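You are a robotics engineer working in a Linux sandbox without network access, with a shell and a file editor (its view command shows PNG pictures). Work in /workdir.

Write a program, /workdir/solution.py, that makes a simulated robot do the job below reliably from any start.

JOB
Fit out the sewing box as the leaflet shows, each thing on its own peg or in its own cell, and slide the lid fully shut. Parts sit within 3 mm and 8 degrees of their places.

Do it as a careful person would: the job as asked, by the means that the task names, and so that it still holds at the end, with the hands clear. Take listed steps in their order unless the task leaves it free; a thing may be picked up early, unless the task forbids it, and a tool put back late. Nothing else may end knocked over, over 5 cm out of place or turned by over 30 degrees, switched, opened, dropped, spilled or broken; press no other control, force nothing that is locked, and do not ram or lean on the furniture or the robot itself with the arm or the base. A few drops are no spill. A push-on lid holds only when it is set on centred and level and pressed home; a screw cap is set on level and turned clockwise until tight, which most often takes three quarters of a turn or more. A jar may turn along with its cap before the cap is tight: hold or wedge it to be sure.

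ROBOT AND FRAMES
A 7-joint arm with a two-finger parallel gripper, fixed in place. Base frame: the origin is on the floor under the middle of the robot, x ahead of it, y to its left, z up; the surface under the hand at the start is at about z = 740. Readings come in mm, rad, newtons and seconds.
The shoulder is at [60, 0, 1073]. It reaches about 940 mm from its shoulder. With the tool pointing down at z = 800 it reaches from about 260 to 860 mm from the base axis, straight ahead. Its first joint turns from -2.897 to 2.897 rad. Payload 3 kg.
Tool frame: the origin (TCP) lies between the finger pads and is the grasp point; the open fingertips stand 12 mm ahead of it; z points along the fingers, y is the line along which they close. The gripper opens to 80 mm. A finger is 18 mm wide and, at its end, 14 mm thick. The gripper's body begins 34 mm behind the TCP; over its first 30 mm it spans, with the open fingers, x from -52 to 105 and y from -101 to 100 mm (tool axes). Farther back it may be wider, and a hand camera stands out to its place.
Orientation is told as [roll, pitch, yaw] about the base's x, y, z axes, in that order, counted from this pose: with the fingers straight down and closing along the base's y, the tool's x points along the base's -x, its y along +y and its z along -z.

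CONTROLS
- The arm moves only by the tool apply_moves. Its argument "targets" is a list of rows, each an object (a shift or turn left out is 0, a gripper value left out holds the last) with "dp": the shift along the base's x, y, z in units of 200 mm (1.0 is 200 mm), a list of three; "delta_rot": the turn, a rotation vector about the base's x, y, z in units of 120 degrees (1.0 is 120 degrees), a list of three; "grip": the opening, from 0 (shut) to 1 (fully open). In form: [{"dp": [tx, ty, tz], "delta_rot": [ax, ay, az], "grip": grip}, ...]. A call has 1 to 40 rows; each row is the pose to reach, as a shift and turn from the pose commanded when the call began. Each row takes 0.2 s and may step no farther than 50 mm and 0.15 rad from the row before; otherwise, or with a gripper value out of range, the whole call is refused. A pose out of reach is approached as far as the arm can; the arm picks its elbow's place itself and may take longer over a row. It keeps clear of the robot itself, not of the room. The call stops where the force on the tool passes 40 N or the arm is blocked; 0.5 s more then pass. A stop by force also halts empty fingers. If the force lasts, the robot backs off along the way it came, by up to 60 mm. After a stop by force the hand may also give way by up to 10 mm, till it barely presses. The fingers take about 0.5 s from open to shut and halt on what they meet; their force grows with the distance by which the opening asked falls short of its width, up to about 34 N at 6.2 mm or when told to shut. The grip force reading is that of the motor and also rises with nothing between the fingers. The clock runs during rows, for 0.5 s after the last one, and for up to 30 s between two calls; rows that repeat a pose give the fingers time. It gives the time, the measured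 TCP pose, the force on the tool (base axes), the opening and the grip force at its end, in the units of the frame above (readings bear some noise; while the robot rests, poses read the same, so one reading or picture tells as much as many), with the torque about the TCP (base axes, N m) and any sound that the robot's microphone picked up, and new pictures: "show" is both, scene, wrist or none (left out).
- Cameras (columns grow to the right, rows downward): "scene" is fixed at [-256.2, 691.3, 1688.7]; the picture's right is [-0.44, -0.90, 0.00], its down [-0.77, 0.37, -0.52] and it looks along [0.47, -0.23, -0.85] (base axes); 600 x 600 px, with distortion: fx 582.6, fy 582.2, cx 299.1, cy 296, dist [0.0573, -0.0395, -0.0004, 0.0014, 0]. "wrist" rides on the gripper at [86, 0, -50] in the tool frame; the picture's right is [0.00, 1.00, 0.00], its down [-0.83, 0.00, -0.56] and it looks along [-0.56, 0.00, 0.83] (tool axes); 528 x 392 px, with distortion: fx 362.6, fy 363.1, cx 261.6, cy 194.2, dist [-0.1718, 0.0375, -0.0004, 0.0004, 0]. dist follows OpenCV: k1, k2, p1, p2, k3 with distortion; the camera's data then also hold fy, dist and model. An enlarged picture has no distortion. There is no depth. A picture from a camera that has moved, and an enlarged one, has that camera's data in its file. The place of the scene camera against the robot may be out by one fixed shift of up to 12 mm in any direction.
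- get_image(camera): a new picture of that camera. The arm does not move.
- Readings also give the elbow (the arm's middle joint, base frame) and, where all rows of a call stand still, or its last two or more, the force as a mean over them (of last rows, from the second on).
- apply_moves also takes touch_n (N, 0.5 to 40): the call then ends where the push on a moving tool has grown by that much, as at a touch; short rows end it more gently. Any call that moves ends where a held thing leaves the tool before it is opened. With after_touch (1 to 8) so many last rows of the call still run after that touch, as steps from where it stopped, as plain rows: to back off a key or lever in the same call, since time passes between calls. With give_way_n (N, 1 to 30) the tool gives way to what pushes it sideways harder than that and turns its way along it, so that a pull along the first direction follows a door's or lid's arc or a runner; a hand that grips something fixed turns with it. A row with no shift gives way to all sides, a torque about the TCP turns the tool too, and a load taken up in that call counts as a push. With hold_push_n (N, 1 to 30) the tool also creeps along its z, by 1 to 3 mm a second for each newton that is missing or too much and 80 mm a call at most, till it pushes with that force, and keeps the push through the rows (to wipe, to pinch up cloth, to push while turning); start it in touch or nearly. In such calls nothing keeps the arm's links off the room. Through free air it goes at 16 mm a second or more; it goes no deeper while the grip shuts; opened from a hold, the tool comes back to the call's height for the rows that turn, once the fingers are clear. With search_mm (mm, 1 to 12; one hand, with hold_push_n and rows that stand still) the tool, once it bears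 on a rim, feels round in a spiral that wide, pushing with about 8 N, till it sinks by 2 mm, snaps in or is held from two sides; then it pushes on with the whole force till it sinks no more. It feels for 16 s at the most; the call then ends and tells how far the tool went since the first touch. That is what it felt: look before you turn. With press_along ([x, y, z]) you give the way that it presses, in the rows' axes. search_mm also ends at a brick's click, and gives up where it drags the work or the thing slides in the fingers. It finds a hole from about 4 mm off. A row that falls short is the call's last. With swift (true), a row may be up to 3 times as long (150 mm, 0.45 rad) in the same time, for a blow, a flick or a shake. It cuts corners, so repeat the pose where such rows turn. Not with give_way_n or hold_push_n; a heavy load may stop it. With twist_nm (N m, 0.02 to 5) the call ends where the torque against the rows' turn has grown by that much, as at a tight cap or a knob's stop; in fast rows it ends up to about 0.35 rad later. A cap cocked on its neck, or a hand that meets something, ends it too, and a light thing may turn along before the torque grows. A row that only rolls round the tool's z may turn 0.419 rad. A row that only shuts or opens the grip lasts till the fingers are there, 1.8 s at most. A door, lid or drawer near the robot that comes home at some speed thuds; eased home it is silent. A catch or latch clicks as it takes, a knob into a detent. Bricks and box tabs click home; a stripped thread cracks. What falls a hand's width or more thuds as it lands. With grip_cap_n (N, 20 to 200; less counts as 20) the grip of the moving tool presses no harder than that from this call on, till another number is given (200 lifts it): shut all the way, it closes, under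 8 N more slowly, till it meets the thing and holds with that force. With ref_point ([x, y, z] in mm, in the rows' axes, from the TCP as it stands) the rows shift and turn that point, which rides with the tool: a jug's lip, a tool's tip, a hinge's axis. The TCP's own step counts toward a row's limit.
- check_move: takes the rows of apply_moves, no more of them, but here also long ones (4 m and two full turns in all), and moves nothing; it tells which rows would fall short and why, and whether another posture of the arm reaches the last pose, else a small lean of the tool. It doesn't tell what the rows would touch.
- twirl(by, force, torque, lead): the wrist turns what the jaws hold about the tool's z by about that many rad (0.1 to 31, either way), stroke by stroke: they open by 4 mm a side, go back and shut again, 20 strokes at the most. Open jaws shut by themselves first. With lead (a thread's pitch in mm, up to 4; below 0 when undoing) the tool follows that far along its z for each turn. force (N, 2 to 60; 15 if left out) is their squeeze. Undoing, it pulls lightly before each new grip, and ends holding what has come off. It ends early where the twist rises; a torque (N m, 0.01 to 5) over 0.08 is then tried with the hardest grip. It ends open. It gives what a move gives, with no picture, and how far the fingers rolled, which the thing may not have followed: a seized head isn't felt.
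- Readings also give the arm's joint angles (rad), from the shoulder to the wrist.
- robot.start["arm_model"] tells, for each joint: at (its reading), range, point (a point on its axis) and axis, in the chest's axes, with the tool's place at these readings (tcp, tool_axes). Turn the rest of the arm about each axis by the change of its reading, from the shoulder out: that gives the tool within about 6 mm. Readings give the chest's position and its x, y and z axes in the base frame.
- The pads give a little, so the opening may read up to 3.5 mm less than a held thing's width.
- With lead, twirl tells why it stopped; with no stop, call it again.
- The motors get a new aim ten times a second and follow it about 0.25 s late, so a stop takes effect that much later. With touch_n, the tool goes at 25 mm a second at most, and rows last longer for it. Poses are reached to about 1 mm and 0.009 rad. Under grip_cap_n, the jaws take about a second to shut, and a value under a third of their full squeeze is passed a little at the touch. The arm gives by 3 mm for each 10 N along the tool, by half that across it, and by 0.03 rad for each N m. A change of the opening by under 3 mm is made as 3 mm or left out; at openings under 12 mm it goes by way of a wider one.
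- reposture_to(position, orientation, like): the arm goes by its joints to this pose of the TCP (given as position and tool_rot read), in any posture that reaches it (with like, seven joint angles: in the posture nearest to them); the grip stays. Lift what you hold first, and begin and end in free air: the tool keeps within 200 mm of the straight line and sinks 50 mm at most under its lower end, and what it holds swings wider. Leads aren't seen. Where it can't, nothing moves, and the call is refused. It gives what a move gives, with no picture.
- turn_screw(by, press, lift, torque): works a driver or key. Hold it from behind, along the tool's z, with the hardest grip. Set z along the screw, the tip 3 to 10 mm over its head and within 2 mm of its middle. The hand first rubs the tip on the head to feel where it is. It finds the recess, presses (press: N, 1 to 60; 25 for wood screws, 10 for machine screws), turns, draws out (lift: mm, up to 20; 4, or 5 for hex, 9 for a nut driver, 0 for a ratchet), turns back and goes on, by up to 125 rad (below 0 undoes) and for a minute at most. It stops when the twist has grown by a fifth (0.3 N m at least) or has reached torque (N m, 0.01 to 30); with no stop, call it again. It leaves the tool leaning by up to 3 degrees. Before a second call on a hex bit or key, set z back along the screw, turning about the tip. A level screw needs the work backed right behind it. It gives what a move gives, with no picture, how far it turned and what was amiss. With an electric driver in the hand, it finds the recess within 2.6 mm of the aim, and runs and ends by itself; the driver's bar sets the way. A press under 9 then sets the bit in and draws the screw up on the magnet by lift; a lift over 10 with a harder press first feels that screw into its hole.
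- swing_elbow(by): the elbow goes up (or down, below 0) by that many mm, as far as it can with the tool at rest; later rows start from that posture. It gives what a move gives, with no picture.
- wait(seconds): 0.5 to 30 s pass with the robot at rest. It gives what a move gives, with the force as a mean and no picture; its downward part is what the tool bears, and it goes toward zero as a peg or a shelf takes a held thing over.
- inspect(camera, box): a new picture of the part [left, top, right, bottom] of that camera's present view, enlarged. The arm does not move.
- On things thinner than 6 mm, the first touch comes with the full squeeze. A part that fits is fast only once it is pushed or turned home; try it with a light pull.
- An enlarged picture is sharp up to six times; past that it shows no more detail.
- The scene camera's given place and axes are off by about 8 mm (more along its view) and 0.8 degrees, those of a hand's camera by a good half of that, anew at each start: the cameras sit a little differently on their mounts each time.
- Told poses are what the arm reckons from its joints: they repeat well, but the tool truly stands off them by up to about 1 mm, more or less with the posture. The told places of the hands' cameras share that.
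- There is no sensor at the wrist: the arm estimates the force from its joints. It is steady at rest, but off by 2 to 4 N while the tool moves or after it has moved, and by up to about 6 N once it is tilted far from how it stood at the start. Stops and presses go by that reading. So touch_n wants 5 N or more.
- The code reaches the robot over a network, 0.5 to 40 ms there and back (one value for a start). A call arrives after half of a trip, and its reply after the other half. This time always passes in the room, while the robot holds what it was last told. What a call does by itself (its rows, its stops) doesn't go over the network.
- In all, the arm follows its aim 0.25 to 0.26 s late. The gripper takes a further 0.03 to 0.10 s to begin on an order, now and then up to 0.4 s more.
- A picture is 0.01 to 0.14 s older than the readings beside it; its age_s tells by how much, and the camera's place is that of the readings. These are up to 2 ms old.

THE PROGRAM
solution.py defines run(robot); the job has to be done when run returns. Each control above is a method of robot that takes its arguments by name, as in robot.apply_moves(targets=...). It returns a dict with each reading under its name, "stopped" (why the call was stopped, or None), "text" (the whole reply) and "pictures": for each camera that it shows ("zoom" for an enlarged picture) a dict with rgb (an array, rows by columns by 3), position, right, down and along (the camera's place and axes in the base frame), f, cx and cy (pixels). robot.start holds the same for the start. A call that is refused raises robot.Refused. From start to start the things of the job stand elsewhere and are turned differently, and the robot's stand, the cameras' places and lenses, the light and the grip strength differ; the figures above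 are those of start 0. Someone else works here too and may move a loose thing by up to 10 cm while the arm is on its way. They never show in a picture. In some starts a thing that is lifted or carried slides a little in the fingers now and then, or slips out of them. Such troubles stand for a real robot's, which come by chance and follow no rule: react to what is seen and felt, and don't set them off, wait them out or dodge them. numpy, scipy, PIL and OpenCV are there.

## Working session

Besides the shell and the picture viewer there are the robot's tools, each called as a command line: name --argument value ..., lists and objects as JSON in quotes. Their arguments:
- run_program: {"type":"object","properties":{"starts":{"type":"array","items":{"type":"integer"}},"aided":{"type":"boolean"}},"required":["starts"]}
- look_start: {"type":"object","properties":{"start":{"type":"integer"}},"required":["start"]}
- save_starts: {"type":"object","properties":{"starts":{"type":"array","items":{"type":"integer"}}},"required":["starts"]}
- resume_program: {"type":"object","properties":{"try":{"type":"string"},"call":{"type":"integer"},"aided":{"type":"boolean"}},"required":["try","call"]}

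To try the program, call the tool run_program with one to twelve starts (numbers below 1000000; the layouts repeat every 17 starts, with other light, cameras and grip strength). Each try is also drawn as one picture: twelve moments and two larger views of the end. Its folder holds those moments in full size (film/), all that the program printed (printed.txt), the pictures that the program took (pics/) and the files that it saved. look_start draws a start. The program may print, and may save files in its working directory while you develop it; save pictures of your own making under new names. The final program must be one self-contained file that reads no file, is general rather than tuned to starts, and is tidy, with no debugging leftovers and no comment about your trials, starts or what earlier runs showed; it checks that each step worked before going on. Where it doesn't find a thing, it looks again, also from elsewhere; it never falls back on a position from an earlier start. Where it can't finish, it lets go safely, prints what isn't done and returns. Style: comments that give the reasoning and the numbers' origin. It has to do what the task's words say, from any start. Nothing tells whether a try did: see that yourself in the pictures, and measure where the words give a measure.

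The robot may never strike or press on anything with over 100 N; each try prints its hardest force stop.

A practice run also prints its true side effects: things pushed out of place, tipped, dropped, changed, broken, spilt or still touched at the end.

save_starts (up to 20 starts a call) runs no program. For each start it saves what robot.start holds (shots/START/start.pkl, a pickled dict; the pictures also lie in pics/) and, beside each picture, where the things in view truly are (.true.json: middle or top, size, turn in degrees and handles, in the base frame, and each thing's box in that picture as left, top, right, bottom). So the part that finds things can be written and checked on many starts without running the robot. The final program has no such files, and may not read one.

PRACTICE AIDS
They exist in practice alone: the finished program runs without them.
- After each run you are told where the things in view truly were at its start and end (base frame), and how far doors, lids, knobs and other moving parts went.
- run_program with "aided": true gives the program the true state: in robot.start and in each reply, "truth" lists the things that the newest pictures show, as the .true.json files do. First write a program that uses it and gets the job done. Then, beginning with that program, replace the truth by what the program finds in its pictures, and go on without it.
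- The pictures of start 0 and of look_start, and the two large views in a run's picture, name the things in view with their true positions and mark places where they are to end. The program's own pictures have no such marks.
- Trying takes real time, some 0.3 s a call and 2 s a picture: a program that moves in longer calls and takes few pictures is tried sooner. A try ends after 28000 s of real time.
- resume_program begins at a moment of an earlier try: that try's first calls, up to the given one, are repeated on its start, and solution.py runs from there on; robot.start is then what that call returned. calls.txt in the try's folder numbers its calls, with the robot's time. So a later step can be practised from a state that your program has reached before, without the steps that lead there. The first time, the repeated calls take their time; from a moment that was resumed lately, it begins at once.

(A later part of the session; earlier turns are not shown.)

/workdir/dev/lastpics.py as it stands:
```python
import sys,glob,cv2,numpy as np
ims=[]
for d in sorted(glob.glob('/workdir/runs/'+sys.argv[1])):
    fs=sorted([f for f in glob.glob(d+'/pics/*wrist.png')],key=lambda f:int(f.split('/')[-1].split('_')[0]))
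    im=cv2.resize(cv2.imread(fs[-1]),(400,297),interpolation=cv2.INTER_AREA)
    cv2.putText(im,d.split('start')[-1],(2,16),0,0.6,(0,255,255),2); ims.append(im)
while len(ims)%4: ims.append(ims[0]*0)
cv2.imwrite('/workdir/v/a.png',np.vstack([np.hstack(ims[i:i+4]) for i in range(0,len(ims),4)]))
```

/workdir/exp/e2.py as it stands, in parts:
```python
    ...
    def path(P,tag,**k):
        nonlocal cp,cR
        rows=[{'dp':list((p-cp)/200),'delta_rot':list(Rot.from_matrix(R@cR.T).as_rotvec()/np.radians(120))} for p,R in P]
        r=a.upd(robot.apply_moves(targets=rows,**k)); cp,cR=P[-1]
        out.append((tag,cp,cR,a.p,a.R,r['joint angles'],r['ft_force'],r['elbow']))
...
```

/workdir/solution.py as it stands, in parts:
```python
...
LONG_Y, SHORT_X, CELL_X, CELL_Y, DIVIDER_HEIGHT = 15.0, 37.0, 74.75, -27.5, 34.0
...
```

run_program --starts '[135,136,137,138,139,150,152,155,160,163,167,169]' --aided false

```text
start 135: the program ran to its end; ended at 1079 s after 482 calls; force stops 0; side effects: none; picture: runs/044_start135/film.png
truly, at the start (base frame, mm): walnut sewing box middle [528.0, 588.0, 778.0], turned -59.0 degrees; long divider middle [258.0, 750.0, 772.0], turned 45.0 degrees; short divider middle [292.0, 716.0, 772.0], turned 45.0 degrees; short divider middle [327.0, 681.0, 772.0], turned 45.0 degrees; pink silk reel middle [718.0, 521.0, 757.0], turned 114.0 degrees; orange silk reel middle [762.0, 476.0, 752.0], turned -45.0 degrees; green silk reel middle [642.0, 468.0, 766.0], turned -168.0 degrees; purple silk reel middle [788.0, 451.0, 752.0], turned 138.0 degrees; brass thimble middle [798.0, 365.0, 759.0], turned -85.0 degrees; bobbin block middle [245.0, 568.0, 763.0], turned 153.0 degrees; cream bobbin middle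 [466.0, 271.0, 755.0], turned -33.0 degrees; cream bobbin middle [561.0, 233.0, 755.0], turned 166.0 degrees; cream bobbin middle [415.0, 242.0, 749.0], turned 129.0 degrees; cream bobbin middle [503.0, 288.0, 755.0], turned -38.0 degrees; red pincushion middle [87.0, 801.0, 758.0], turned 142.0 degrees; round tape measure middle [588.0, 144.0, 757.0], turned -166.0 degrees
truly, at the end (base frame, mm): walnut sewing box middle [527.0, 590.0, 778.0], turned -59.0 degrees; long divider middle [537.0, 597.0, 771.0], turned -59.0 degrees; short divider middle [522.0, 544.0, 771.0], turned 31.0 degrees; short divider middle [484.0, 608.0, 771.0], turned 32.0 degrees; pink silk reel middle [520.0, 684.0, 771.0], turned 160.0 degrees; orange silk reel middle [542.0, 648.0, 771.0], turned -110.0 degrees; green silk reel middle [564.0, 613.0, 771.0], turned -172.0 degrees; purple silk reel middle [585.0, 577.0, 771.0], turned 64.0 degrees; brass thimble middle [607.0, 541.0, 780.0], turned -98.0 degrees; bobbin block middle [503.0, 576.0, 768.0], turned 120.0 degrees; cream bobbin middle [512.0, 599.0, 778.0], turned -136.0 degrees; cream bobbin middle [527.0, 573.0, 778.0], turned -165.0 degrees; cream bobbin middle [494.0, 553.0, 778.0], turned -23.0 degrees; cream bobbin middle [479.0, 580.0, 778.0], turned -100.0 degrees; red pincushion middle [464.0, 640.0, 772.0], turned -147.0 degrees; round tape measure middle [543.0, 512.0, 763.0], turned -59.0 degrees
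Done: all parts are in place and the lid is shut.

start 136: the program ran to its end; ended at 952 s after 467 calls; force stops 0; side effects: none; picture: runs/044_start136/film.png
truly, at the start (base frame, mm): walnut sewing box middle [352.0, 571.0, 778.0], turned -45.0 degrees; long divider middle [45.0, 808.0, 757.0], turned -136.0 degrees; short divider middle [147.0, 719.0, 772.0], turned 45.0 degrees; short divider middle [183.0, 684.0, 772.0], turned 45.0 degrees; pink silk reel middle [584.0, 426.0, 766.0], turned -177.0 degrees; orange silk reel middle [483.0, 467.0, 766.0], turned 160.0 degrees; green silk reel middle [521.0, 532.0, 766.0], turned 132.0 degrees; purple silk reel middle [556.0, 488.0, 766.0], turned 133.0 degrees; brass thimble middle [694.0, 485.0, 750.0], turned -154.0 degrees; bobbin block middle [44.0, 526.0, 763.0], turned -111.0 degrees; cream bobbin middle [477.0, 342.0, 755.0], turned -30.0 degrees; cream bobbin middle [364.0, 229.0, 755.0], turned -158.0 degrees; cream bobbin middle [277.0, 282.0, 755.0], turned 14.0 degrees; cream bobbin middle [321.0, 257.0, 755.0], turned 167.0 degrees; red pincushion middle [-68.0, 618.0, 767.0], turned -21.0 degrees; round tape measure middle [465.0, 176.0, 758.0], turned 50.0 degrees
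truly, at the end (base frame, mm): walnut sewing box middle [351.0, 572.0, 778.0], turned -45.0 degrees; long divider middle [360.0, 580.0, 771.0], turned -45.0 degrees; short divider middle [306.0, 578.0, 771.0], turned 45.0 degrees; short divider middle [358.0, 526.0, 771.0], turned 45.0 degrees; pink silk reel middle [322.0, 661.0, 771.0], turned 124.0 degrees; orange silk reel middle [352.0, 632.0, 771.0], turned 101.0 degrees; green silk reel middle [382.0, 602.0, 771.0], turned 163.0 degrees; purple silk reel middle [412.0, 573.0, 771.0], turned 179.0 degrees; brass thimble middle [442.0, 543.0, 780.0], turned -168.0 degrees; bobbin block middle [333.0, 553.0, 768.0], turned 135.0 degrees; cream bobbin middle [357.0, 555.0, 778.0], turned -60.0 degrees; cream bobbin middle [335.0, 577.0, 778.0], turned 175.0 degrees; cream bobbin middle [330.0, 528.0, 778.0], turned -82.0 degrees; cream bobbin middle [309.0, 550.0, 778.0], turned 80.0 degrees; red pincushion middle [279.0, 604.0, 772.0], turned -96.0 degrees; round tape measure middle [385.0, 500.0, 763.0], turned -44.0 degrees
Done: all parts are in place and the lid is shut.

start 137: the program ran to its end; ended at 1003 s after 484 calls; force stops 0; side effects: none; picture: runs/044_start137/film.png
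truly, at the start (base frame, mm): walnut sewing box middle [390.0, 460.0, 778.0], turned -45.0 degrees; long divider middle [152.0, 644.0, 772.0], turned 45.0 degrees; short divider middle [186.0, 610.0, 772.0], turned 45.0 degrees; short divider middle [221.0, 575.0, 772.0], turned 45.0 degrees; pink silk reel middle [667.0, 254.0, 766.0], turned -7.0 degrees; orange silk reel middle [661.0, 353.0, 752.0], turned 123.0 degrees; green silk reel middle [796.0, 370.0, 757.0], turned -94.0 degrees; purple silk reel middle [503.0, 504.0, 757.0], turned -151.0 degrees; brass thimble middle [518.0, 311.0, 759.0], turned 33.0 degrees; bobbin block middle [146.0, 499.0, 763.0], turned 142.0 degrees; cream bobbin middle [327.0, 182.0, 755.0], turned -158.0 degrees; cream bobbin middle [235.0, 214.0, 746.0], turned -59.0 degrees; cream bobbin middle [454.0, 198.0, 755.0], turned 127.0 degrees; cream bobbin middle [447.0, 18.0, 755.0], turned -136.0 degrees; red pincushion middle [22.0, 598.0, 767.0], turned -75.0 degrees; round tape measure middle [471.0, 132.0, 758.0], turned 53.0 degrees
truly, at the end (base frame, mm): walnut sewing box middle [386.0, 464.0, 778.0], turned -45.0 degrees; long divider middle [395.0, 473.0, 771.0], turned -45.0 degrees; short divider middle [341.0, 472.0, 771.0], turned 45.0 degrees; short divider middle [393.0, 419.0, 771.0], turned 45.0 degrees; pink silk reel middle [358.0, 554.0, 771.0], turned 52.0 degrees; orange silk reel middle [388.0, 524.0, 771.0], turned -9.0 degrees; green silk reel middle [417.0, 494.0, 771.0], turned 112.0 degrees; purple silk reel middle [447.0, 464.0, 771.0], turned -137.0 degrees; brass thimble middle [476.0, 434.0, 780.0], turned -27.0 degrees; bobbin block middle [366.0, 443.0, 768.0], turned -45.0 degrees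; cream bobbin middle [391.0, 445.0, 778.0], turned -37.0 degrees; cream bobbin middle [363.0, 419.0, 778.0], turned -136.0 degrees; cream bobbin middle [369.0, 468.0, 778.0], turned 53.0 degrees; cream bobbin middle [342.0, 441.0, 778.0], turned -155.0 degrees; red pincushion middle [315.0, 498.0, 772.0], turned 68.0 degrees; round tape measure middle [419.0, 392.0, 763.0], turned -44.0 degrees
Done: all parts are in place and the lid is shut.

start 138: the program ran to its end; ended at 981 s after 459 calls; force stops 0; side effects: none; picture: runs/044_start138/film.png
truly, at the start (base frame, mm): walnut sewing box middle [460.0, 531.0, 778.0], turned -45.0 degrees; long divider middle [190.0, 725.0, 766.0], turned -115.0 degrees; short divider middle [257.0, 681.0, 772.0], turned 45.0 degrees; short divider middle [292.0, 646.0, 772.0], turned 45.0 degrees; pink silk reel middle [601.0, 341.0, 766.0], turned 157.0 degrees; orange silk reel middle [786.0, 407.0, 757.0], turned 26.0 degrees; green silk reel middle [634.0, 424.0, 766.0], turned -128.0 degrees; purple silk reel middle [649.0, 475.0, 766.0], turned -148.0 degrees; brass thimble middle [737.0, 471.0, 750.0], turned 13.0 degrees; bobbin block middle [156.0, 537.0, 763.0], turned -154.0 degrees; cream bobbin middle [270.0, 540.0, 755.0], turned -18.0 degrees; cream bobbin middle [535.0, 257.0, 755.0], turned 69.0 degrees; cream bobbin middle [372.0, 210.0, 749.0], turned -43.0 degrees; cream bobbin middle [534.0, 364.0, 755.0], turned 71.0 degrees; red pincushion middle [66.0, 630.0, 767.0], turned 153.0 degrees; round tape measure middle [421.0, 259.0, 758.0], turned 40.0 degrees
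truly, at the end (base frame, mm): walnut sewing box middle [460.0, 534.0, 778.0], turned -45.0 degrees; long divider middle [469.0, 543.0, 771.0], turned -45.0 degrees; short divider middle [415.0, 540.0, 771.0], turned 46.0 degrees; short divider middle [467.0, 489.0, 771.0], turned 46.0 degrees; pink silk reel middle [430.0, 624.0, 771.0], turned 67.0 degrees; orange silk reel middle [460.0, 594.0, 771.0], turned 71.0 degrees; green silk reel middle [491.0, 564.0, 771.0], turned -113.0 degrees; purple silk reel middle [520.0, 535.0, 771.0], turned -103.0 degrees; brass thimble middle [551.0, 505.0, 780.0], turned 11.0 degrees; bobbin block middle [442.0, 515.0, 768.0], turned 136.0 degrees; cream bobbin middle [418.0, 511.0, 778.0], turned -135.0 degrees; cream bobbin middle [466.0, 518.0, 778.0], turned 54.0 degrees; cream bobbin middle [440.0, 490.0, 778.0], turned -5.0 degrees; cream bobbin middle [444.0, 539.0, 778.0], turned 24.0 degrees; red pincushion middle [388.0, 567.0, 772.0], turned -121.0 degrees; round tape measure middle [494.0, 462.0, 763.0], turned -44.0 degrees
Done: all parts are in place and the lid is shut.

start 139: the program ran to its end; ended at 904 s after 439 calls; force stops 0; side effects: none; picture: runs/044_start139/film.png
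truly, at the start (base frame, mm): walnut sewing box middle [460.0, 531.0, 778.0], turned -45.0 degrees; long divider middle [223.0, 715.0, 772.0], turned 45.0 degrees; short divider middle [257.0, 681.0, 772.0], turned 45.0 degrees; short divider middle [292.0, 646.0, 772.0], turned 45.0 degrees; pink silk reel middle [588.0, 574.0, 757.0], turned 151.0 degrees; orange silk reel middle [720.0, 455.0, 757.0], turned -47.0 degrees; green silk reel middle [787.0, 360.0, 757.0], turned -32.0 degrees; purple silk reel middle [551.0, 620.0, 752.0], turned -37.0 degrees; brass thimble middle [703.0, 373.0, 759.0], turned -127.0 degrees; bobbin block middle [171.0, 512.0, 763.0], turned 73.0 degrees; cream bobbin middle [483.0, 250.0, 755.0], turned 127.0 degrees; cream bobbin middle [550.0, 356.0, 755.0], turned -53.0 degrees; cream bobbin middle [503.0, 302.0, 755.0], turned 71.0 degrees; cream bobbin middle [439.0, 227.0, 755.0], turned -16.0 degrees; red pincushion middle [116.0, 752.0, 758.0], turned -29.0 degrees; round tape measure middle [573.0, 160.0, 758.0], turned 164.0 degrees
truly, at the end (base frame, mm): walnut sewing box middle [461.0, 531.0, 778.0], turned -45.0 degrees; long divider middle [470.0, 540.0, 771.0], turned -45.0 degrees; short divider middle [416.0, 538.0, 771.0], turned 45.0 degrees; short divider middle [468.0, 486.0, 771.0], turned 45.0 degrees; pink silk reel middle [431.0, 621.0, 771.0], turned -164.0 degrees; orange silk reel middle [462.0, 591.0, 771.0], turned -17.0 degrees; green silk reel middle [491.0, 562.0, 771.0], turned 12.0 degrees; purple silk reel middle [521.0, 532.0, 771.0], turned 113.0 degrees; brass thimble middle [551.0, 502.0, 780.0], turned 173.0 degrees; bobbin block middle [441.0, 511.0, 768.0], turned -45.0 degrees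; cream bobbin middle [465.0, 513.0, 778.0], turned 171.0 degrees; cream bobbin middle [439.0, 487.0, 778.0], turned -173.0 degrees; cream bobbin middle [416.0, 508.0, 778.0], turned 11.0 degrees; cream bobbin middle [443.0, 535.0, 778.0], turned -31.0 degrees; red pincushion middle [388.0, 564.0, 772.0], turned 46.0 degrees; round tape measure middle [494.0, 459.0, 763.0], turned -44.0 degrees
Done: all parts are in place and the lid is shut.

start 150: the program ran to its end; ended at 1479 s after 710 calls; force stops 0; side effects: none; picture: runs/044_start150/film.png
truly, at the start (base frame, mm): walnut sewing box middle [425.0, 566.0, 778.0], turned -45.0 degrees; long divider middle [152.0, 788.0, 766.0], turned -171.0 degrees; short divider middle [221.0, 716.0, 772.0], turned 45.0 degrees; short divider middle [257.0, 681.0, 772.0], turned 45.0 degrees; pink silk reel middle [521.0, 429.0, 766.0], turned -116.0 degrees; orange silk reel middle [758.0, 410.0, 752.0], turned -45.0 degrees; green silk reel middle [676.0, 404.0, 766.0], turned -144.0 degrees; purple silk reel middle [469.0, 679.0, 757.0], turned 30.0 degrees; brass thimble middle [622.0, 549.0, 750.0], turned -72.0 degrees; bobbin block middle [203.0, 598.0, 763.0], turned -93.0 degrees; cream bobbin middle [435.0, 257.0, 755.0], turned -123.0 degrees; cream bobbin middle [361.0, 298.0, 755.0], turned 70.0 degrees; cream bobbin middle [445.0, 373.0, 755.0], turned -13.0 degrees; cream bobbin middle [379.0, 259.0, 755.0], turned -100.0 degrees; red pincushion middle [-19.0, 653.0, 763.0], turned -52.0 degrees; round tape measure middle [497.0, 117.0, 755.0], turned -166.0 degrees
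truly, at the end (base frame, mm): walnut sewing box middle [416.0, 579.0, 778.0], turned -46.0 degrees; long divider middle [425.0, 587.0, 771.0], turned -46.0 degrees; short divider middle [423.0, 533.0, 771.0], turned 44.0 degrees; short divider middle [371.0, 586.0, 771.0], turned 44.0 degrees; pink silk reel middle [388.0, 669.0, 771.0], turned -120.0 degrees; orange silk reel middle [418.0, 639.0, 771.0], turned -40.0 degrees; green silk reel middle [447.0, 608.0, 771.0], turned 97.0 degrees; purple silk reel middle [476.0, 578.0, 771.0], turned 68.0 degrees; brass thimble middle [505.0, 547.0, 780.0], turned -72.0 degrees; bobbin block middle [398.0, 560.0, 768.0], turned 134.0 degrees; cream bobbin middle [422.0, 562.0, 778.0], turned -94.0 degrees; cream bobbin middle [396.0, 536.0, 778.0], turned -87.0 degrees; cream bobbin middle [374.0, 558.0, 778.0], turned -72.0 degrees; cream bobbin middle [401.0, 584.0, 778.0], turned -116.0 degrees; red pincushion middle [344.0, 614.0, 772.0], turned -14.0 degrees; round tape measure middle [449.0, 505.0, 763.0], turned -45.0 degrees
Done: all parts are in place and the lid is shut.

start 152: the program ran to its end; ended at 1009 s after 474 calls; force stops 0; side effects: none; picture: runs/044_start152/film.png
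truly, at the start (base frame, mm): walnut sewing box middle [528.0, 588.0, 778.0], turned -59.0 degrees; long divider middle [258.0, 750.0, 772.0], turned 45.0 degrees; short divider middle [292.0, 716.0, 772.0], turned 45.0 degrees; short divider middle [327.0, 681.0, 772.0], turned 45.0 degrees; pink silk reel middle [718.0, 521.0, 757.0], turned 114.0 degrees; orange silk reel middle [762.0, 476.0, 752.0], turned -45.0 degrees; green silk reel middle [642.0, 468.0, 766.0], turned -168.0 degrees; purple silk reel middle [788.0, 451.0, 752.0], turned 138.0 degrees; brass thimble middle [798.0, 365.0, 759.0], turned -85.0 degrees; bobbin block middle [245.0, 568.0, 763.0], turned 153.0 degrees; cream bobbin middle [466.0, 271.0, 755.0], turned -33.0 degrees; cream bobbin middle [561.0, 233.0, 755.0], turned 166.0 degrees; cream bobbin middle [415.0, 242.0, 749.0], turned 129.0 degrees; cream bobbin middle [503.0, 288.0, 755.0], turned -38.0 degrees; red pincushion middle [87.0, 801.0, 758.0], turned 142.0 degrees; round tape measure middle [588.0, 144.0, 757.0], turned -166.0 degrees
truly, at the end (base frame, mm): walnut sewing box middle [527.0, 590.0, 778.0], turned -59.0 degrees; long divider middle [538.0, 596.0, 771.0], turned -59.0 degrees; short divider middle [485.0, 607.0, 771.0], turned 31.0 degrees; short divider middle [523.0, 544.0, 771.0], turned 31.0 degrees; pink silk reel middle [521.0, 684.0, 771.0], turned 160.0 degrees; orange silk reel middle [542.0, 648.0, 771.0], turned 70.0 degrees; green silk reel middle [564.0, 612.0, 771.0], turned -167.0 degrees; purple silk reel middle [585.0, 576.0, 771.0], turned 64.0 degrees; brass thimble middle [608.0, 540.0, 780.0], turned -99.0 degrees; bobbin block middle [503.0, 575.0, 768.0], turned 121.0 degrees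; cream bobbin middle [528.0, 572.0, 778.0], turned -57.0 degrees; cream bobbin middle [479.0, 578.0, 778.0], turned 76.0 degrees; cream bobbin middle [495.0, 552.0, 778.0], turned 163.0 degrees; cream bobbin middle [512.0, 599.0, 778.0], turned -139.0 degrees; red pincushion middle [465.0, 639.0, 772.0], turned -146.0 degrees; round tape measure middle [542.0, 511.0, 763.0], turned -59.0 degrees
Done: all parts are in place and the lid is shut.

start 155: the program ran to its end; ended at 1096 s after 522 calls; force stops 0; side effects: none; picture: runs/044_start155/film.png
truly, at the start (base frame, mm): walnut sewing box middle [460.0, 531.0, 778.0], turned -45.0 degrees; long divider middle [190.0, 725.0, 766.0], turned -115.0 degrees; short divider middle [257.0, 681.0, 772.0], turned 45.0 degrees; short divider middle [292.0, 646.0, 772.0], turned 45.0 degrees; pink silk reel middle [601.0, 341.0, 766.0], turned 157.0 degrees; orange silk reel middle [786.0, 407.0, 757.0], turned 26.0 degrees; green silk reel middle [634.0, 424.0, 766.0], turned -128.0 degrees; purple silk reel middle [649.0, 475.0, 766.0], turned -148.0 degrees; brass thimble middle [737.0, 471.0, 750.0], turned 13.0 degrees; bobbin block middle [156.0, 537.0, 763.0], turned -154.0 degrees; cream bobbin middle [270.0, 540.0, 755.0], turned -18.0 degrees; cream bobbin middle [535.0, 257.0, 755.0], turned 69.0 degrees; cream bobbin middle [372.0, 210.0, 749.0], turned -43.0 degrees; cream bobbin middle [534.0, 364.0, 755.0], turned 71.0 degrees; red pincushion middle [66.0, 630.0, 767.0], turned 153.0 degrees; round tape measure middle [421.0, 259.0, 758.0], turned 40.0 degrees
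truly, at the end (base frame, mm): walnut sewing box middle [451.0, 541.0, 778.0], turned -44.0 degrees; long divider middle [461.0, 550.0, 771.0], turned -44.0 degrees; short divider middle [406.0, 547.0, 771.0], turned 46.0 degrees; short divider middle [459.0, 496.0, 771.0], turned 46.0 degrees; pink silk reel middle [421.0, 630.0, 771.0], turned -112.0 degrees; orange silk reel middle [451.0, 601.0, 771.0], turned 71.0 degrees; green silk reel middle [481.0, 571.0, 771.0], turned 128.0 degrees; purple silk reel middle [511.0, 542.0, 771.0], turned -148.0 degrees; brass thimble middle [542.0, 512.0, 780.0], turned 4.0 degrees; bobbin block middle [433.0, 521.0, 768.0], turned 136.0 degrees; cream bobbin middle [457.0, 524.0, 778.0], turned -36.0 degrees; cream bobbin middle [435.0, 546.0, 778.0], turned -166.0 degrees; cream bobbin middle [431.0, 497.0, 778.0], turned 25.0 degrees; cream bobbin middle [409.0, 519.0, 778.0], turned 28.0 degrees; red pincushion middle [377.0, 574.0, 772.0], turned -173.0 degrees; round tape measure middle [487.0, 468.0, 763.0], turned -43.0 degrees
Done: all parts are in place and the lid is shut.

start 160: the program ran to its end; ended at 1069 s after 513 calls; force stops 0; side effects: none; picture: runs/044_start160/film.png
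truly, at the start (base frame, mm): walnut sewing box middle [814.0, 121.0, 778.0], turned -93.0 degrees; long divider middle [786.0, 401.0, 766.0], turned -89.0 degrees; short divider middle [713.0, 400.0, 772.0], turned 0.0 degrees; short divider middle [713.0, 350.0, 772.0], turned 0.0 degrees; pink silk reel middle [899.0, -99.0, 757.0], turned 61.0 degrees; orange silk reel middle [800.0, -195.0, 766.0], turned -55.0 degrees; green silk reel middle [816.0, -56.0, 766.0], turned -139.0 degrees; purple silk reel middle [755.0, -71.0, 766.0], turned 156.0 degrees; brass thimble middle [862.0, -38.0, 750.0], turned 130.0 degrees; bobbin block middle [505.0, 357.0, 763.0], turned -14.0 degrees; cream bobbin middle [550.0, -218.0, 750.0], turned -154.0 degrees; cream bobbin middle [509.0, -93.0, 755.0], turned -137.0 degrees; cream bobbin middle [570.0, -102.0, 755.0], turned -87.0 degrees; cream bobbin middle [470.0, -3.0, 751.0], turned 39.0 degrees; red pincushion middle [645.0, 493.0, 767.0], turned -176.0 degrees; round tape measure middle [474.0, -153.0, 757.0], turned 168.0 degrees
truly, at the end (base frame, mm): walnut sewing box middle [814.0, 123.0, 778.0], turned -93.0 degrees; long divider middle [827.0, 123.0, 771.0], turned -93.0 degrees; short divider middle [789.0, 162.0, 771.0], turned -3.0 degrees; short divider middle [786.0, 88.0, 771.0], turned -3.0 degrees; pink silk reel middle [861.0, 205.0, 771.0], turned 87.0 degrees; orange silk reel middle [859.0, 163.0, 771.0], turned 17.0 degrees; green silk reel middle [857.0, 121.0, 771.0], turned -112.0 degrees; purple silk reel middle [855.0, 79.0, 771.0], turned 138.0 degrees; brass thimble middle [853.0, 37.0, 780.0], turned -177.0 degrees; bobbin block middle [787.0, 126.0, 768.0], turned -93.0 degrees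; cream bobbin middle [767.0, 111.0, 778.0], turned -86.0 degrees; cream bobbin middle [806.0, 140.0, 778.0], turned -168.0 degrees; cream bobbin middle [805.0, 109.0, 778.0], turned -57.0 degrees; cream bobbin middle [769.0, 142.0, 778.0], turned -41.0 degrees; red pincushion middle [790.0, 200.0, 772.0], turned -79.0 degrees; round tape measure middle [783.0, 50.0, 763.0], turned -92.0 degrees
Done: all parts are in place and the lid is shut.

start 163: the program ran to its end; ended at 1014 s after 460 calls; force stops 0; side effects: none; picture: runs/044_start163/film.png
truly, at the start (base frame, mm): walnut sewing box middle [460.0, 531.0, 778.0], turned -45.0 degrees; long divider middle [226.0, 795.0, 766.0], turned 25.0 degrees; short divider middle [257.0, 681.0, 772.0], turned 45.0 degrees; short divider middle [292.0, 646.0, 772.0], turned 45.0 degrees; pink silk reel middle [729.0, 387.0, 766.0], turned -77.0 degrees; orange silk reel middle [712.0, 449.0, 752.0], turned -53.0 degrees; green silk reel middle [637.0, 377.0, 766.0], turned 162.0 degrees; purple silk reel middle [779.0, 457.0, 757.0], turned -176.0 degrees; brass thimble middle [662.0, 462.0, 759.0], turned -45.0 degrees; bobbin block middle [217.0, 592.0, 763.0], turned -140.0 degrees; cream bobbin middle [442.0, 153.0, 751.0], turned 157.0 degrees; cream bobbin middle [542.0, 334.0, 755.0], turned -50.0 degrees; cream bobbin middle [490.0, 182.0, 755.0], turned 154.0 degrees; cream bobbin middle [509.0, 99.0, 755.0], turned 124.0 degrees; red pincushion middle [69.0, 626.0, 767.0], turned -166.0 degrees; round tape measure middle [448.0, 238.0, 758.0], turned -94.0 degrees
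truly, at the end (base frame, mm): walnut sewing box middle [460.0, 531.0, 778.0], turned -45.0 degrees; long divider middle [469.0, 540.0, 771.0], turned -45.0 degrees; short divider middle [415.0, 538.0, 771.0], turned 45.0 degrees; short divider middle [467.0, 486.0, 771.0], turned 45.0 degrees; pink silk reel middle [431.0, 620.0, 771.0], turned 27.0 degrees; orange silk reel middle [460.0, 591.0, 771.0], turned -18.0 degrees; green silk reel middle [490.0, 561.0, 771.0], turned 91.0 degrees; purple silk reel middle [520.0, 531.0, 771.0], turned 170.0 degrees; brass thimble middle [550.0, 502.0, 780.0], turned -166.0 degrees; bobbin block middle [441.0, 512.0, 768.0], turned 135.0 degrees; cream bobbin middle [438.0, 487.0, 778.0], turned 97.0 degrees; cream bobbin middle [443.0, 536.0, 778.0], turned -112.0 degrees; cream bobbin middle [465.0, 514.0, 778.0], turned 171.0 degrees; cream bobbin middle [416.0, 509.0, 778.0], turned 92.0 degrees; red pincushion middle [388.0, 564.0, 772.0], turned 109.0 degrees; round tape measure middle [494.0, 459.0, 763.0], turned -45.0 degrees
Done: all parts are in place and the lid is shut.

start 167: the program ran to its end; ended at 1008 s after 483 calls; force stops 0; side effects: none; picture: runs/044_start167/film.png
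truly, at the start (base frame, mm): walnut sewing box middle [425.0, 566.0, 778.0], turned -45.0 degrees; long divider middle [152.0, 788.0, 766.0], turned -171.0 degrees; short divider middle [221.0, 716.0, 772.0], turned 45.0 degrees; short divider middle [257.0, 681.0, 772.0], turned 45.0 degrees; pink silk reel middle [521.0, 429.0, 766.0], turned -116.0 degrees; orange silk reel middle [758.0, 410.0, 752.0], turned -45.0 degrees; green silk reel middle [676.0, 404.0, 766.0], turned -144.0 degrees; purple silk reel middle [469.0, 679.0, 757.0], turned 30.0 degrees; brass thimble middle [622.0, 549.0, 750.0], turned -72.0 degrees; bobbin block middle [203.0, 598.0, 763.0], turned -93.0 degrees; cream bobbin middle [435.0, 257.0, 755.0], turned -123.0 degrees; cream bobbin middle [361.0, 298.0, 755.0], turned 70.0 degrees; cream bobbin middle [445.0, 373.0, 755.0], turned -13.0 degrees; cream bobbin middle [379.0, 259.0, 755.0], turned -100.0 degrees; red pincushion middle [-19.0, 653.0, 763.0], turned -52.0 degrees; round tape measure middle [497.0, 116.0, 755.0], turned -166.0 degrees
truly, at the end (base frame, mm): walnut sewing box middle [425.0, 568.0, 778.0], turned -45.0 degrees; long divider middle [434.0, 577.0, 771.0], turned -45.0 degrees; short divider middle [380.0, 575.0, 771.0], turned 45.0 degrees; short divider middle [432.0, 523.0, 771.0], turned 45.0 degrees; pink silk reel middle [396.0, 658.0, 771.0], turned 139.0 degrees; orange silk reel middle [425.0, 628.0, 771.0], turned -34.0 degrees; green silk reel middle [455.0, 599.0, 771.0], turned -116.0 degrees; purple silk reel middle [485.0, 569.0, 771.0], turned 45.0 degrees; brass thimble middle [515.0, 539.0, 780.0], turned -85.0 degrees; bobbin block middle [405.0, 549.0, 768.0], turned 135.0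 degrees; cream bobbin middle [407.0, 574.0, 778.0], turned -156.0 degrees; cream bobbin middle [402.0, 525.0, 778.0], turned -38.0 degrees; cream bobbin middle [381.0, 547.0, 778.0], turned -72.0 degrees; cream bobbin middle [429.0, 552.0, 778.0], turned -37.0 degrees; red pincushion middle [353.0, 601.0, 772.0], turned 1.0 degrees; round tape measure middle [458.0, 495.0, 763.0], turned -44.0 degrees
Done: all parts are in place and the lid is shut.

start 169: the program ran to its end; ended at 1061 s after 497 calls; force stops 0; side effects: none; picture: runs/044_start169/film.png
truly, at the start (base frame, mm): walnut sewing box middle [528.0, 588.0, 778.0], turned -59.0 degrees; long divider middle [258.0, 750.0, 772.0], turned 45.0 degrees; short divider middle [292.0, 716.0, 772.0], turned 45.0 degrees; short divider middle [327.0, 681.0, 772.0], turned 45.0 degrees; pink silk reel middle [718.0, 521.0, 757.0], turned 114.0 degrees; orange silk reel middle [762.0, 476.0, 752.0], turned -45.0 degrees; green silk reel middle [642.0, 468.0, 766.0], turned -168.0 degrees; purple silk reel middle [788.0, 451.0, 752.0], turned 138.0 degrees; brass thimble middle [798.0, 365.0, 759.0], turned -85.0 degrees; bobbin block middle [245.0, 568.0, 763.0], turned 153.0 degrees; cream bobbin middle [466.0, 271.0, 755.0], turned -33.0 degrees; cream bobbin middle [561.0, 233.0, 755.0], turned 166.0 degrees; cream bobbin middle [415.0, 242.0, 749.0], turned 129.0 degrees; cream bobbin middle [503.0, 288.0, 755.0], turned -38.0 degrees; red pincushion middle [87.0, 801.0, 758.0], turned 142.0 degrees; round tape measure middle [588.0, 144.0, 757.0], turned -166.0 degrees
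truly, at the end (base frame, mm): walnut sewing box middle [525.0, 590.0, 778.0], turned -59.0 degrees; long divider middle [536.0, 597.0, 771.0], turned -59.0 degrees; short divider middle [483.0, 608.0, 771.0], turned 31.0 degrees; short divider middle [521.0, 544.0, 771.0], turned 31.0 degrees; pink silk reel middle [519.0, 684.0, 771.0], turned 160.0 degrees; orange silk reel middle [541.0, 648.0, 771.0], turned -103.0 degrees; green silk reel middle [563.0, 612.0, 771.0], turned -167.0 degrees; purple silk reel middle [584.0, 576.0, 771.0], turned 33.0 degrees; brass thimble middle [606.0, 541.0, 780.0], turned -99.0 degrees; bobbin block middle [503.0, 577.0, 768.0], turned 120.0 degrees; cream bobbin middle [479.0, 581.0, 778.0], turned -141.0 degrees; cream bobbin middle [527.0, 573.0, 778.0], turned -176.0 degrees; cream bobbin middle [494.0, 554.0, 778.0], turned 7.0 degrees; cream bobbin middle [512.0, 600.0, 778.0], turned 67.0 degrees; red pincushion middle [464.0, 640.0, 772.0], turned -149.0 degrees; round tape measure middle [541.0, 512.0, 763.0], turned -58.0 degrees
Done: all parts are in place and the lid is shut.
```

```bash
cd /workdir && cat > dev/pn.py <<'EOF'
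import sys,glob,cv2,numpy as np
d='/workdir/runs/'+sys.argv[1]; n0,n1=int(sys.argv[2]),int(sys.argv[3]); w=int(sys.argv[4]) if len(sys.argv)>4 else 264
step=int(sys.argv[5]) if len(sys.argv)>5 else 1
ims=[]
for f in sorted(glob.glob(d+'/pics/*.png'),key=lambda f:int(f.split('/')[-1].split('_')[0])):
    n=int(f.split('/')[-1].split('_')[0])
    if n0<=n<=n1:
        im=cv2.resize(cv2.imread(f),(w,w*3//4),interpolation=cv2.INTER_AREA); cv2.putText(im,f"{n}",(2,14),0,0.5,(0,255,255),1); ims.append(im)
ims=ims[::step]; k=1600//w
while len(ims)%k: ims.append(ims[0]*0)
cv2.imwrite('/workdir/v/'+(sys.argv[6] if len(sys.argv)>6 else 'a')+'.png',np.vstack([np.hstack(ims[i:i+k]) for i in range(0,len(ims),k)])); print(len(ims))
EOF
for s in 150 155; do ls runs/044_start$s/pics/*.png | wc -l; ls runs/044_start$s/pics/*.png | sed 's/.*\///' | sort -n | tail -1; ls runs/044_start$s/film | tr '\n' ' '; echo; done; python3 dev/pn.py 044_start150 30 2000 123 2
```

```text
214
766_wrist.png
00_0s.png 01_38s.png 02_101s.png 03_153s.png 04_224s.png 05_325s.png 06_506s.png 07_710s.png 08_925s.png 09_1104s.png 10_1304s.png 11_1479s.png 
165
571_wrist.png
00_0s.png 01_24s.png 02_93s.png 03_116s.png 04_194s.png 05_245s.png 06_346s.png 07_430s.png 08_621s.png 09_770s.png 10_1009s.png 11_1096s.png 
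104
```

View /workdir/v/a.png

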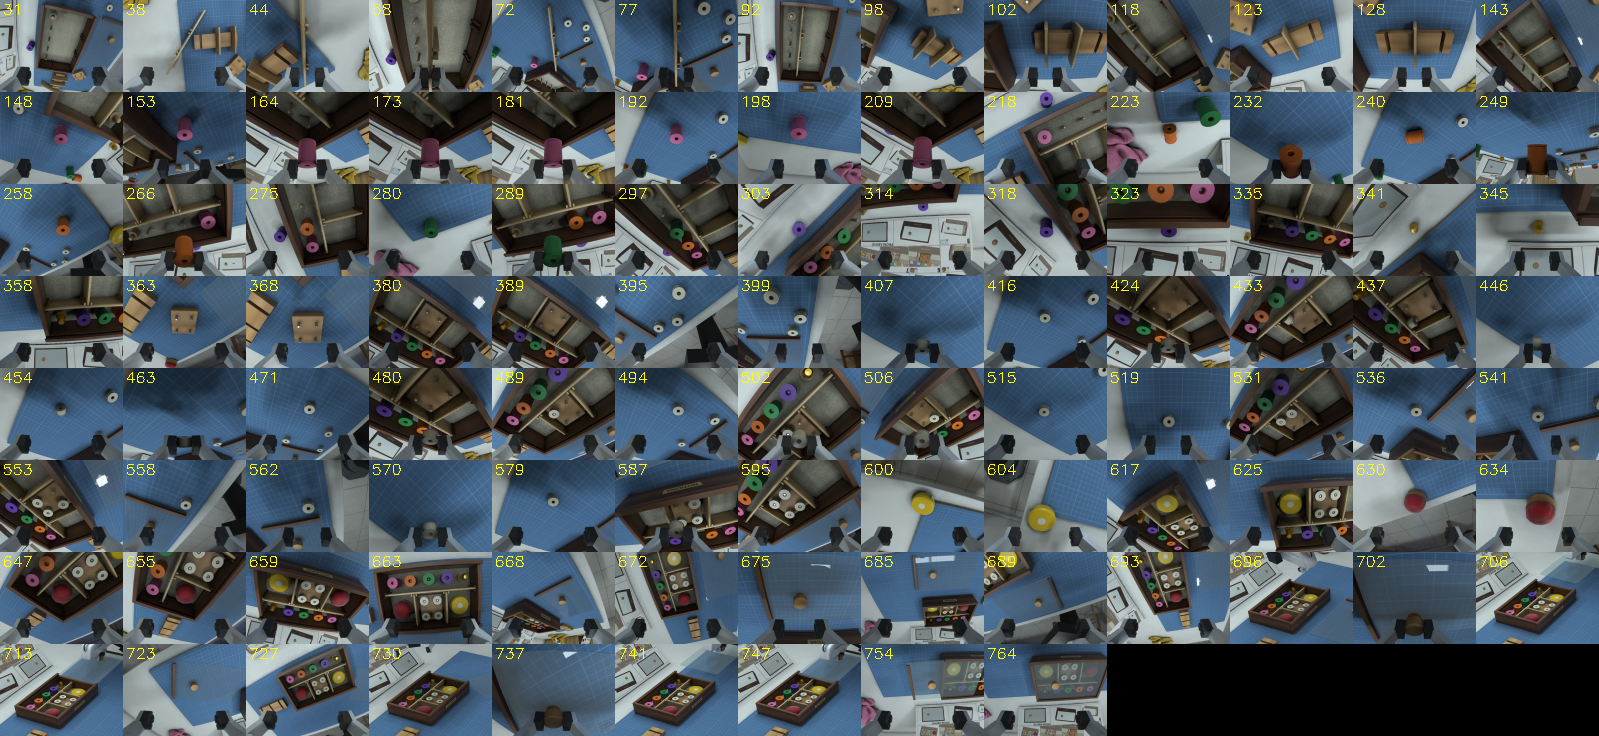

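```bash
cd /workdir && python3 dev/pn.py 044_start150 668 766 200 1 a; python3 dev/pn.py 044_start155 505 571 200 1 b; sed -n 2395,2470p solution.py
```

```text
40
24
        arm, pose = self.arm, self.arm.pose @ self.bench.hold
        x, y, z = carry(inv(self.lid_pose(0)) @ pose, (-LID_HALF, 0, 0))
        if x < 8 - LID_HALF and abs(y) < 12 and -25 < z < 7 and angle(pose[:3, 0], self.box.pose[:3, 0]) < 25:
            arm.follow(route(arm.aim, shift(*(12 - LID_HALF - x) * pose[:3, 0]) @ arm.aim, 4), touch_n=20)

    def enter_lid(self, watch):
        """Lead the held lid half way into its grooves; False if it doesn't go in.  If its nose misses,
        the light box is shoved along without a force that could be felt, so the fixed camera watches."""
        arm, bench, lift = self.arm, self.bench, next(self.lid_lifts)
        self.carry_to(self.lid_pose(-20, 25) @ inv(bench.hold))
        earlier, watch = watch, bench.clear_watch()
        if arm.stalled or norm(bench.box_shift(earlier, watch)) > 3:
            return False
        tool = self.lid_pose(-10, lift) @ inv(bench.hold)
        arm.go(raised(tool, arm.aim[2, 3]))
        arm.feel(tool)
        # The hand's own small error of angle tells at the nose too: make up for it.
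        nose = carry(bench.hold, (-LID_HALF, 0, 0))
        amends = shift(*carry(tool, nose) - carry(arm.pose, nose))
        # The mouth narrows from 6 mm to 4, so the nose is laid on the sill once it is in.
        for stage in ([(-8, lift), (4, lift), (8, lift - 1.8)], [(20, lift - 1.8)], [(40, lift - 1.5)]):
            tools = [arm.aim] + [amends @ self.lid_pose(*step) @ inv(bench.hold) for step in stage]
            arm.follow([pose for a, b in itertools.pairwise(tools) for pose in route(a, b, 2)], touch_n=15)
            self.lid.pose = arm.pose @ bench.hold
            shove = bench.box_shift(watch, bench.watch_box())
            if self.lid_depth() - norm(shove) < min(stage[-1][0] - 5, 25):
                bench.move(self.box, shift(*shove) @ self.box.pose)
                return False
        arm.follow(route(arm.aim, self.lid_pose(130) @ inv(bench.hold), 5), touch_n=20)
        return True

    def push_lid(self):
        """Push the lid home with one finger behind the knob, so that only its own weight
        rubs in the grooves.  3 mm more than the way needs move the box, not the lid.
        Tells whether the finger got behind the knob."""
        arm, play = self.arm, 4
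        plan = Plan(self.takes(self.lid), self.lid_at(GROOVE_LENGTH + play + 3))
        if np.isinf(plan.cost):
            raise Stuck("the lid's knob is out of reach")
        start, end = plan.tools
        self.bench.travel(shift(z=25) @ start, plan.grip.width + 2 * play)
        if behind := arm.feel(start):
            arm.feel(end, 20, 20)
            arm.go(shift(*play * self.box.pose[:3, 0]) @ arm.aim, 2)
            self.lid.pose = self.lid_pose(GROOVE_LENGTH)
        arm.rise(50)
        return behind

    def fetch_lid(self, views):
        """Bring the lid into its grooves.  If it leans on something, or doesn't go in, lay it flat for a new try."""
        bench, lid, watch = self.bench, self.lid, None
        if self.lid_lies_flat():
            bench.relocate(self.box)
            watch = bench.clear_watch()
        ends = self.takes(lid), self.lid_at(-20), self.lid_at(130)
        plan = Plan(*ends)
        if watch is None or np.isinf(plan.cost):
            parks, watch = self.parks(lid, LID.grips, 0), None
            plan = Plan(*ends, parks) if np.isfinite(plan.cost) else Plan(ends[0], parks)
        if np.isinf(plan.cost):
            raise Stuck("the lid can't be brought to its grooves")
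        if self.grasp(lid, plan, views):
            with self.carrying():
                if watch:
                    self.tare_lid()
                    self.arm.rise(45)
                    if self.enter_lid(watch):
                        self.let_go(self.width + 12)
                        return
                self.draw_lid_out()
                self.arm.rise(45)
                self.set_down(lid, None if watch else plan)

    def shut_lid(self):
        """Move the lid until a look shows it shut; False if that doesn't come about."""
        self.failed, pushed_from = [], np.inf
```

View /workdir/v/a.png

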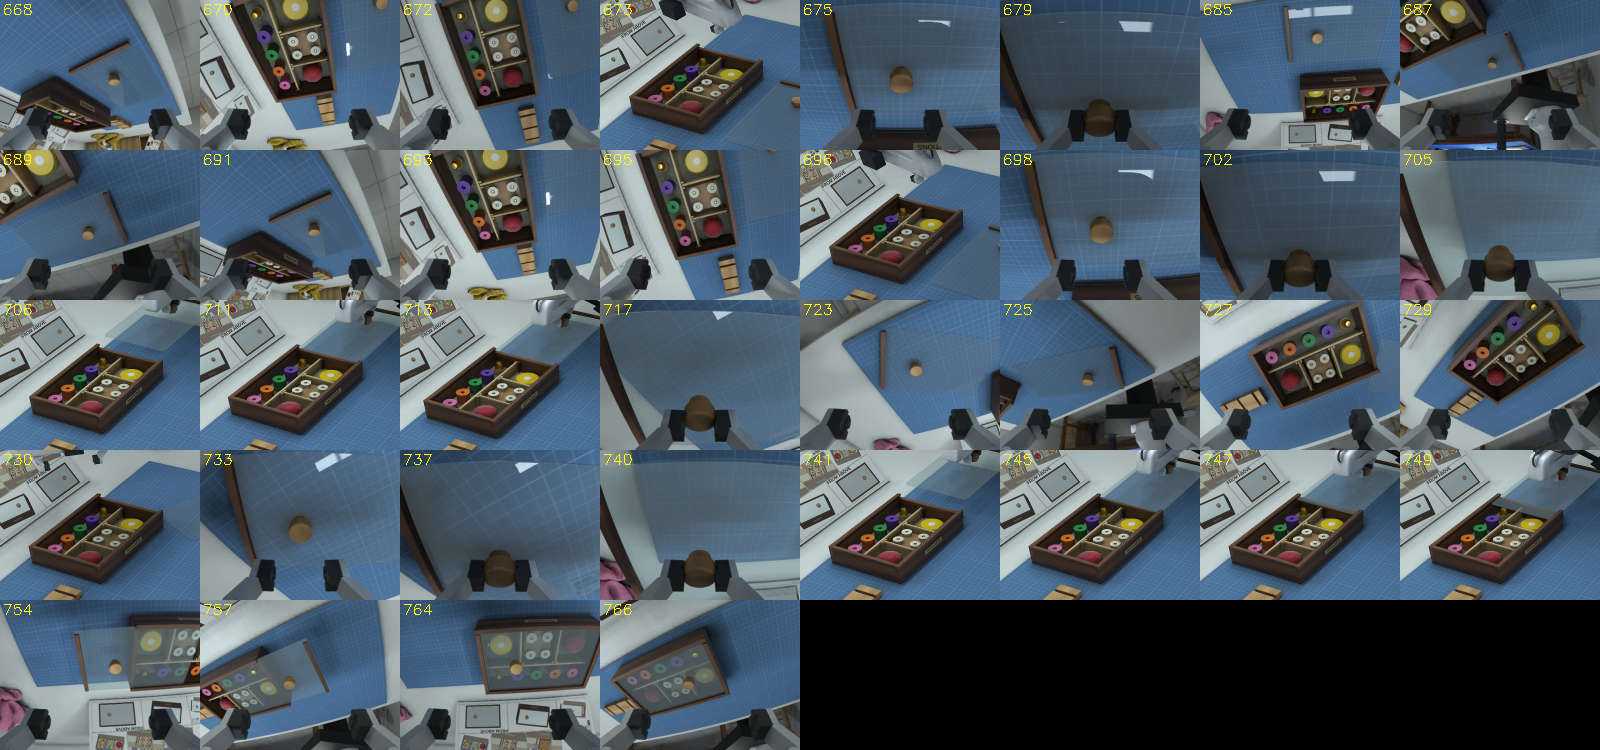

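View /workdir/v/b.png

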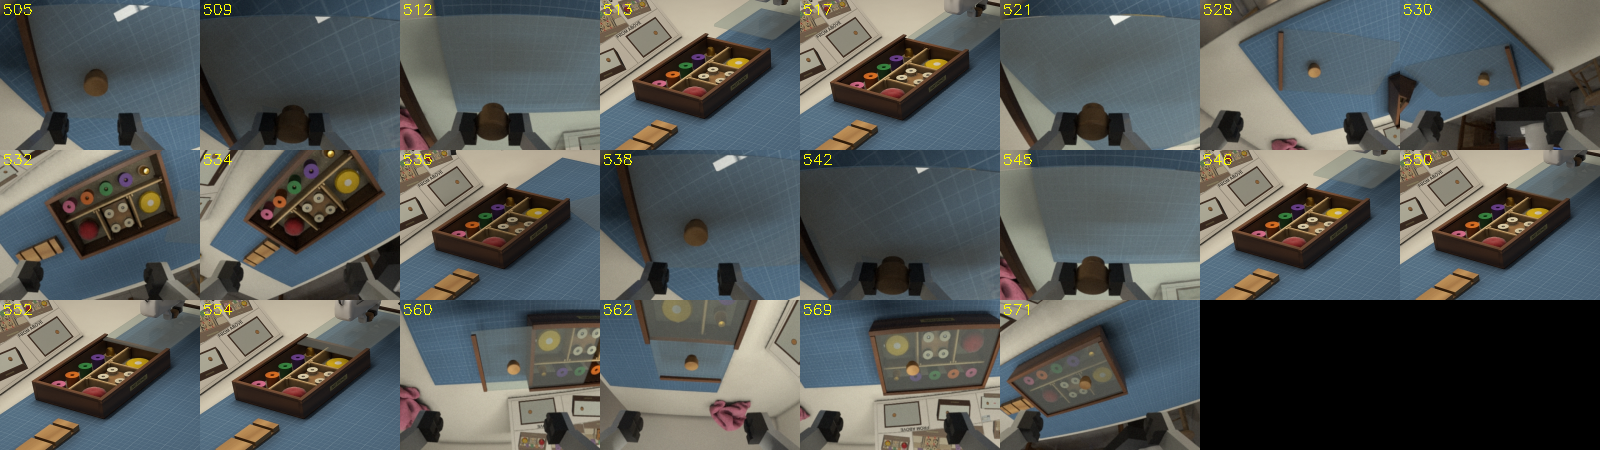

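```bash
cd /workdir && grep -n "^CELL_X\|CELL_X *[,=].*=\|CELL_Y *=" solution.py; cat > dev/chk44.py <<'EOF'
import sys; sys.path.insert(0,'/workdir')
import numpy as np, cv2, json
from solution import CELL_X, CELL_Y
# start: box x y yaw, block x y, cushion x y, tape x y yaw
R={123:(461,460,-45,442,439,389,492,495,387,-45),124:(382,607,-53,359,590,315,650,404,531,-53),125:(460,532,-45,441,514,388,567,493,460,-45),
126:(815,122,-93,788,124,791,198,784,49,-92),127:(388,603,-45,369,585,316,637,422,532,-44),128:(461,531,-45,441,512,388,564,495,459,-44),
129:(460,533,-45,441,513,386,566,494,461,-45),130:(389,612,-45,369,594,317,645,423,540,-44),131:(494,497,-45,475,478,422,530,528,425,-44),
132:(457,531,-46,437,512,384,566,490,458,-46),133:(423,567,-45,403,547,351,600,458,495,-44),134:(650,53,-90,624,53,624,127,624,-22,-90),
135:(527,590,-59,503,576,464,640,543,512,-59),136:(351,572,-45,333,553,279,604,385,500,-44),137:(386,464,-45,366,443,315,498,419,392,-44),
138:(460,534,-45,442,515,388,567,494,462,-44),139:(461,531,-45,441,511,388,564,494,459,-44),150:(416,579,-46,398,560,344,614,449,505,-45),
152:(527,590,-59,503,575,465,639,542,511,-59),155:(451,541,-44,433,521,377,574,487,468,-43),160:(814,123,-93,787,126,790,200,783,50,-92),
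163:(460,531,-45,441,512,388,564,494,459,-45),167:(425,568,-45,405,549,353,601,458,495,-44),169:(525,590,-59,503,577,464,640,541,512,-58)}
W=[]
for s,(x,y,a,*p) in R.items():
    c,n=np.cos(np.radians(a)),np.sin(np.radians(a)); M=np.array([[c,n],[-n,c]])
    W.append([np.linalg.norm(M@(np.array(q)-(x,y))-h) for q,h in ((p[0:2],(0,CELL_Y)),(p[2:4],(-CELL_X,CELL_Y)),(p[4:6],(CELL_X,CELL_Y)))]+[abs(p[6]-a)])
print('worst block, cushion, tape mm, tape deg',np.max(W,0).round(1))
for s,ns in ((150,(706,711,713)),(150,(741,745,747,749)),(155,(513,517)),(155,(546,550,552,554))):
    g=[np.float32(cv2.imread(f'/workdir/runs/044_start{s}/pics/{n:03d}_zoom.png',0)) for n in ns]
    h,w=g[0].shape; T=g[0][int(.45*h):int(.7*h),int(.25*w):int(.55*w)]
    print(s,ns,w,[tuple(np.subtract(cv2.minMaxLoc(cv2.matchTemplate(i,T,cv2.TM_CCOEFF_NORMED))[3],(int(.25*w),int(.45*h)))*380//w) for i in g[1:]])
EOF
ls runs/044_start150/pics | grep "^706"; python3 dev/chk44.py; python3 dev/lastpics.py '044_*'; cmp solution.py final_043.py && cmp solution.py runs/044_start150/solution.py && echo same
```

```text
271:LONG_Y, SHORT_X, CELL_X, CELL_Y, DIVIDER_HEIGHT = 15.0, 37.0, 74.75, -27.5, 34.0
706_zoom.json
706_zoom.png
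worst block, cushion, tape mm, tape deg [2.  1.7 1.9 1. ]
150 (706, 711, 713) 600 [(np.int64(-2), np.int64(1)), (np.int64(-10), np.int64(10))]
150 (741, 745, 747, 749) 600 [(np.int64(0), np.int64(0)), (np.int64(0), np.int64(0)), (np.int64(0), np.int64(0))]
155 (513, 517) 600 [(np.int64(-4), np.int64(3))]
155 (546, 550, 552, 554) 600 [(np.int64(0), np.int64(0)), (np.int64(0), np.int64(0)), (np.int64(0), np.int64(0))]
same
```

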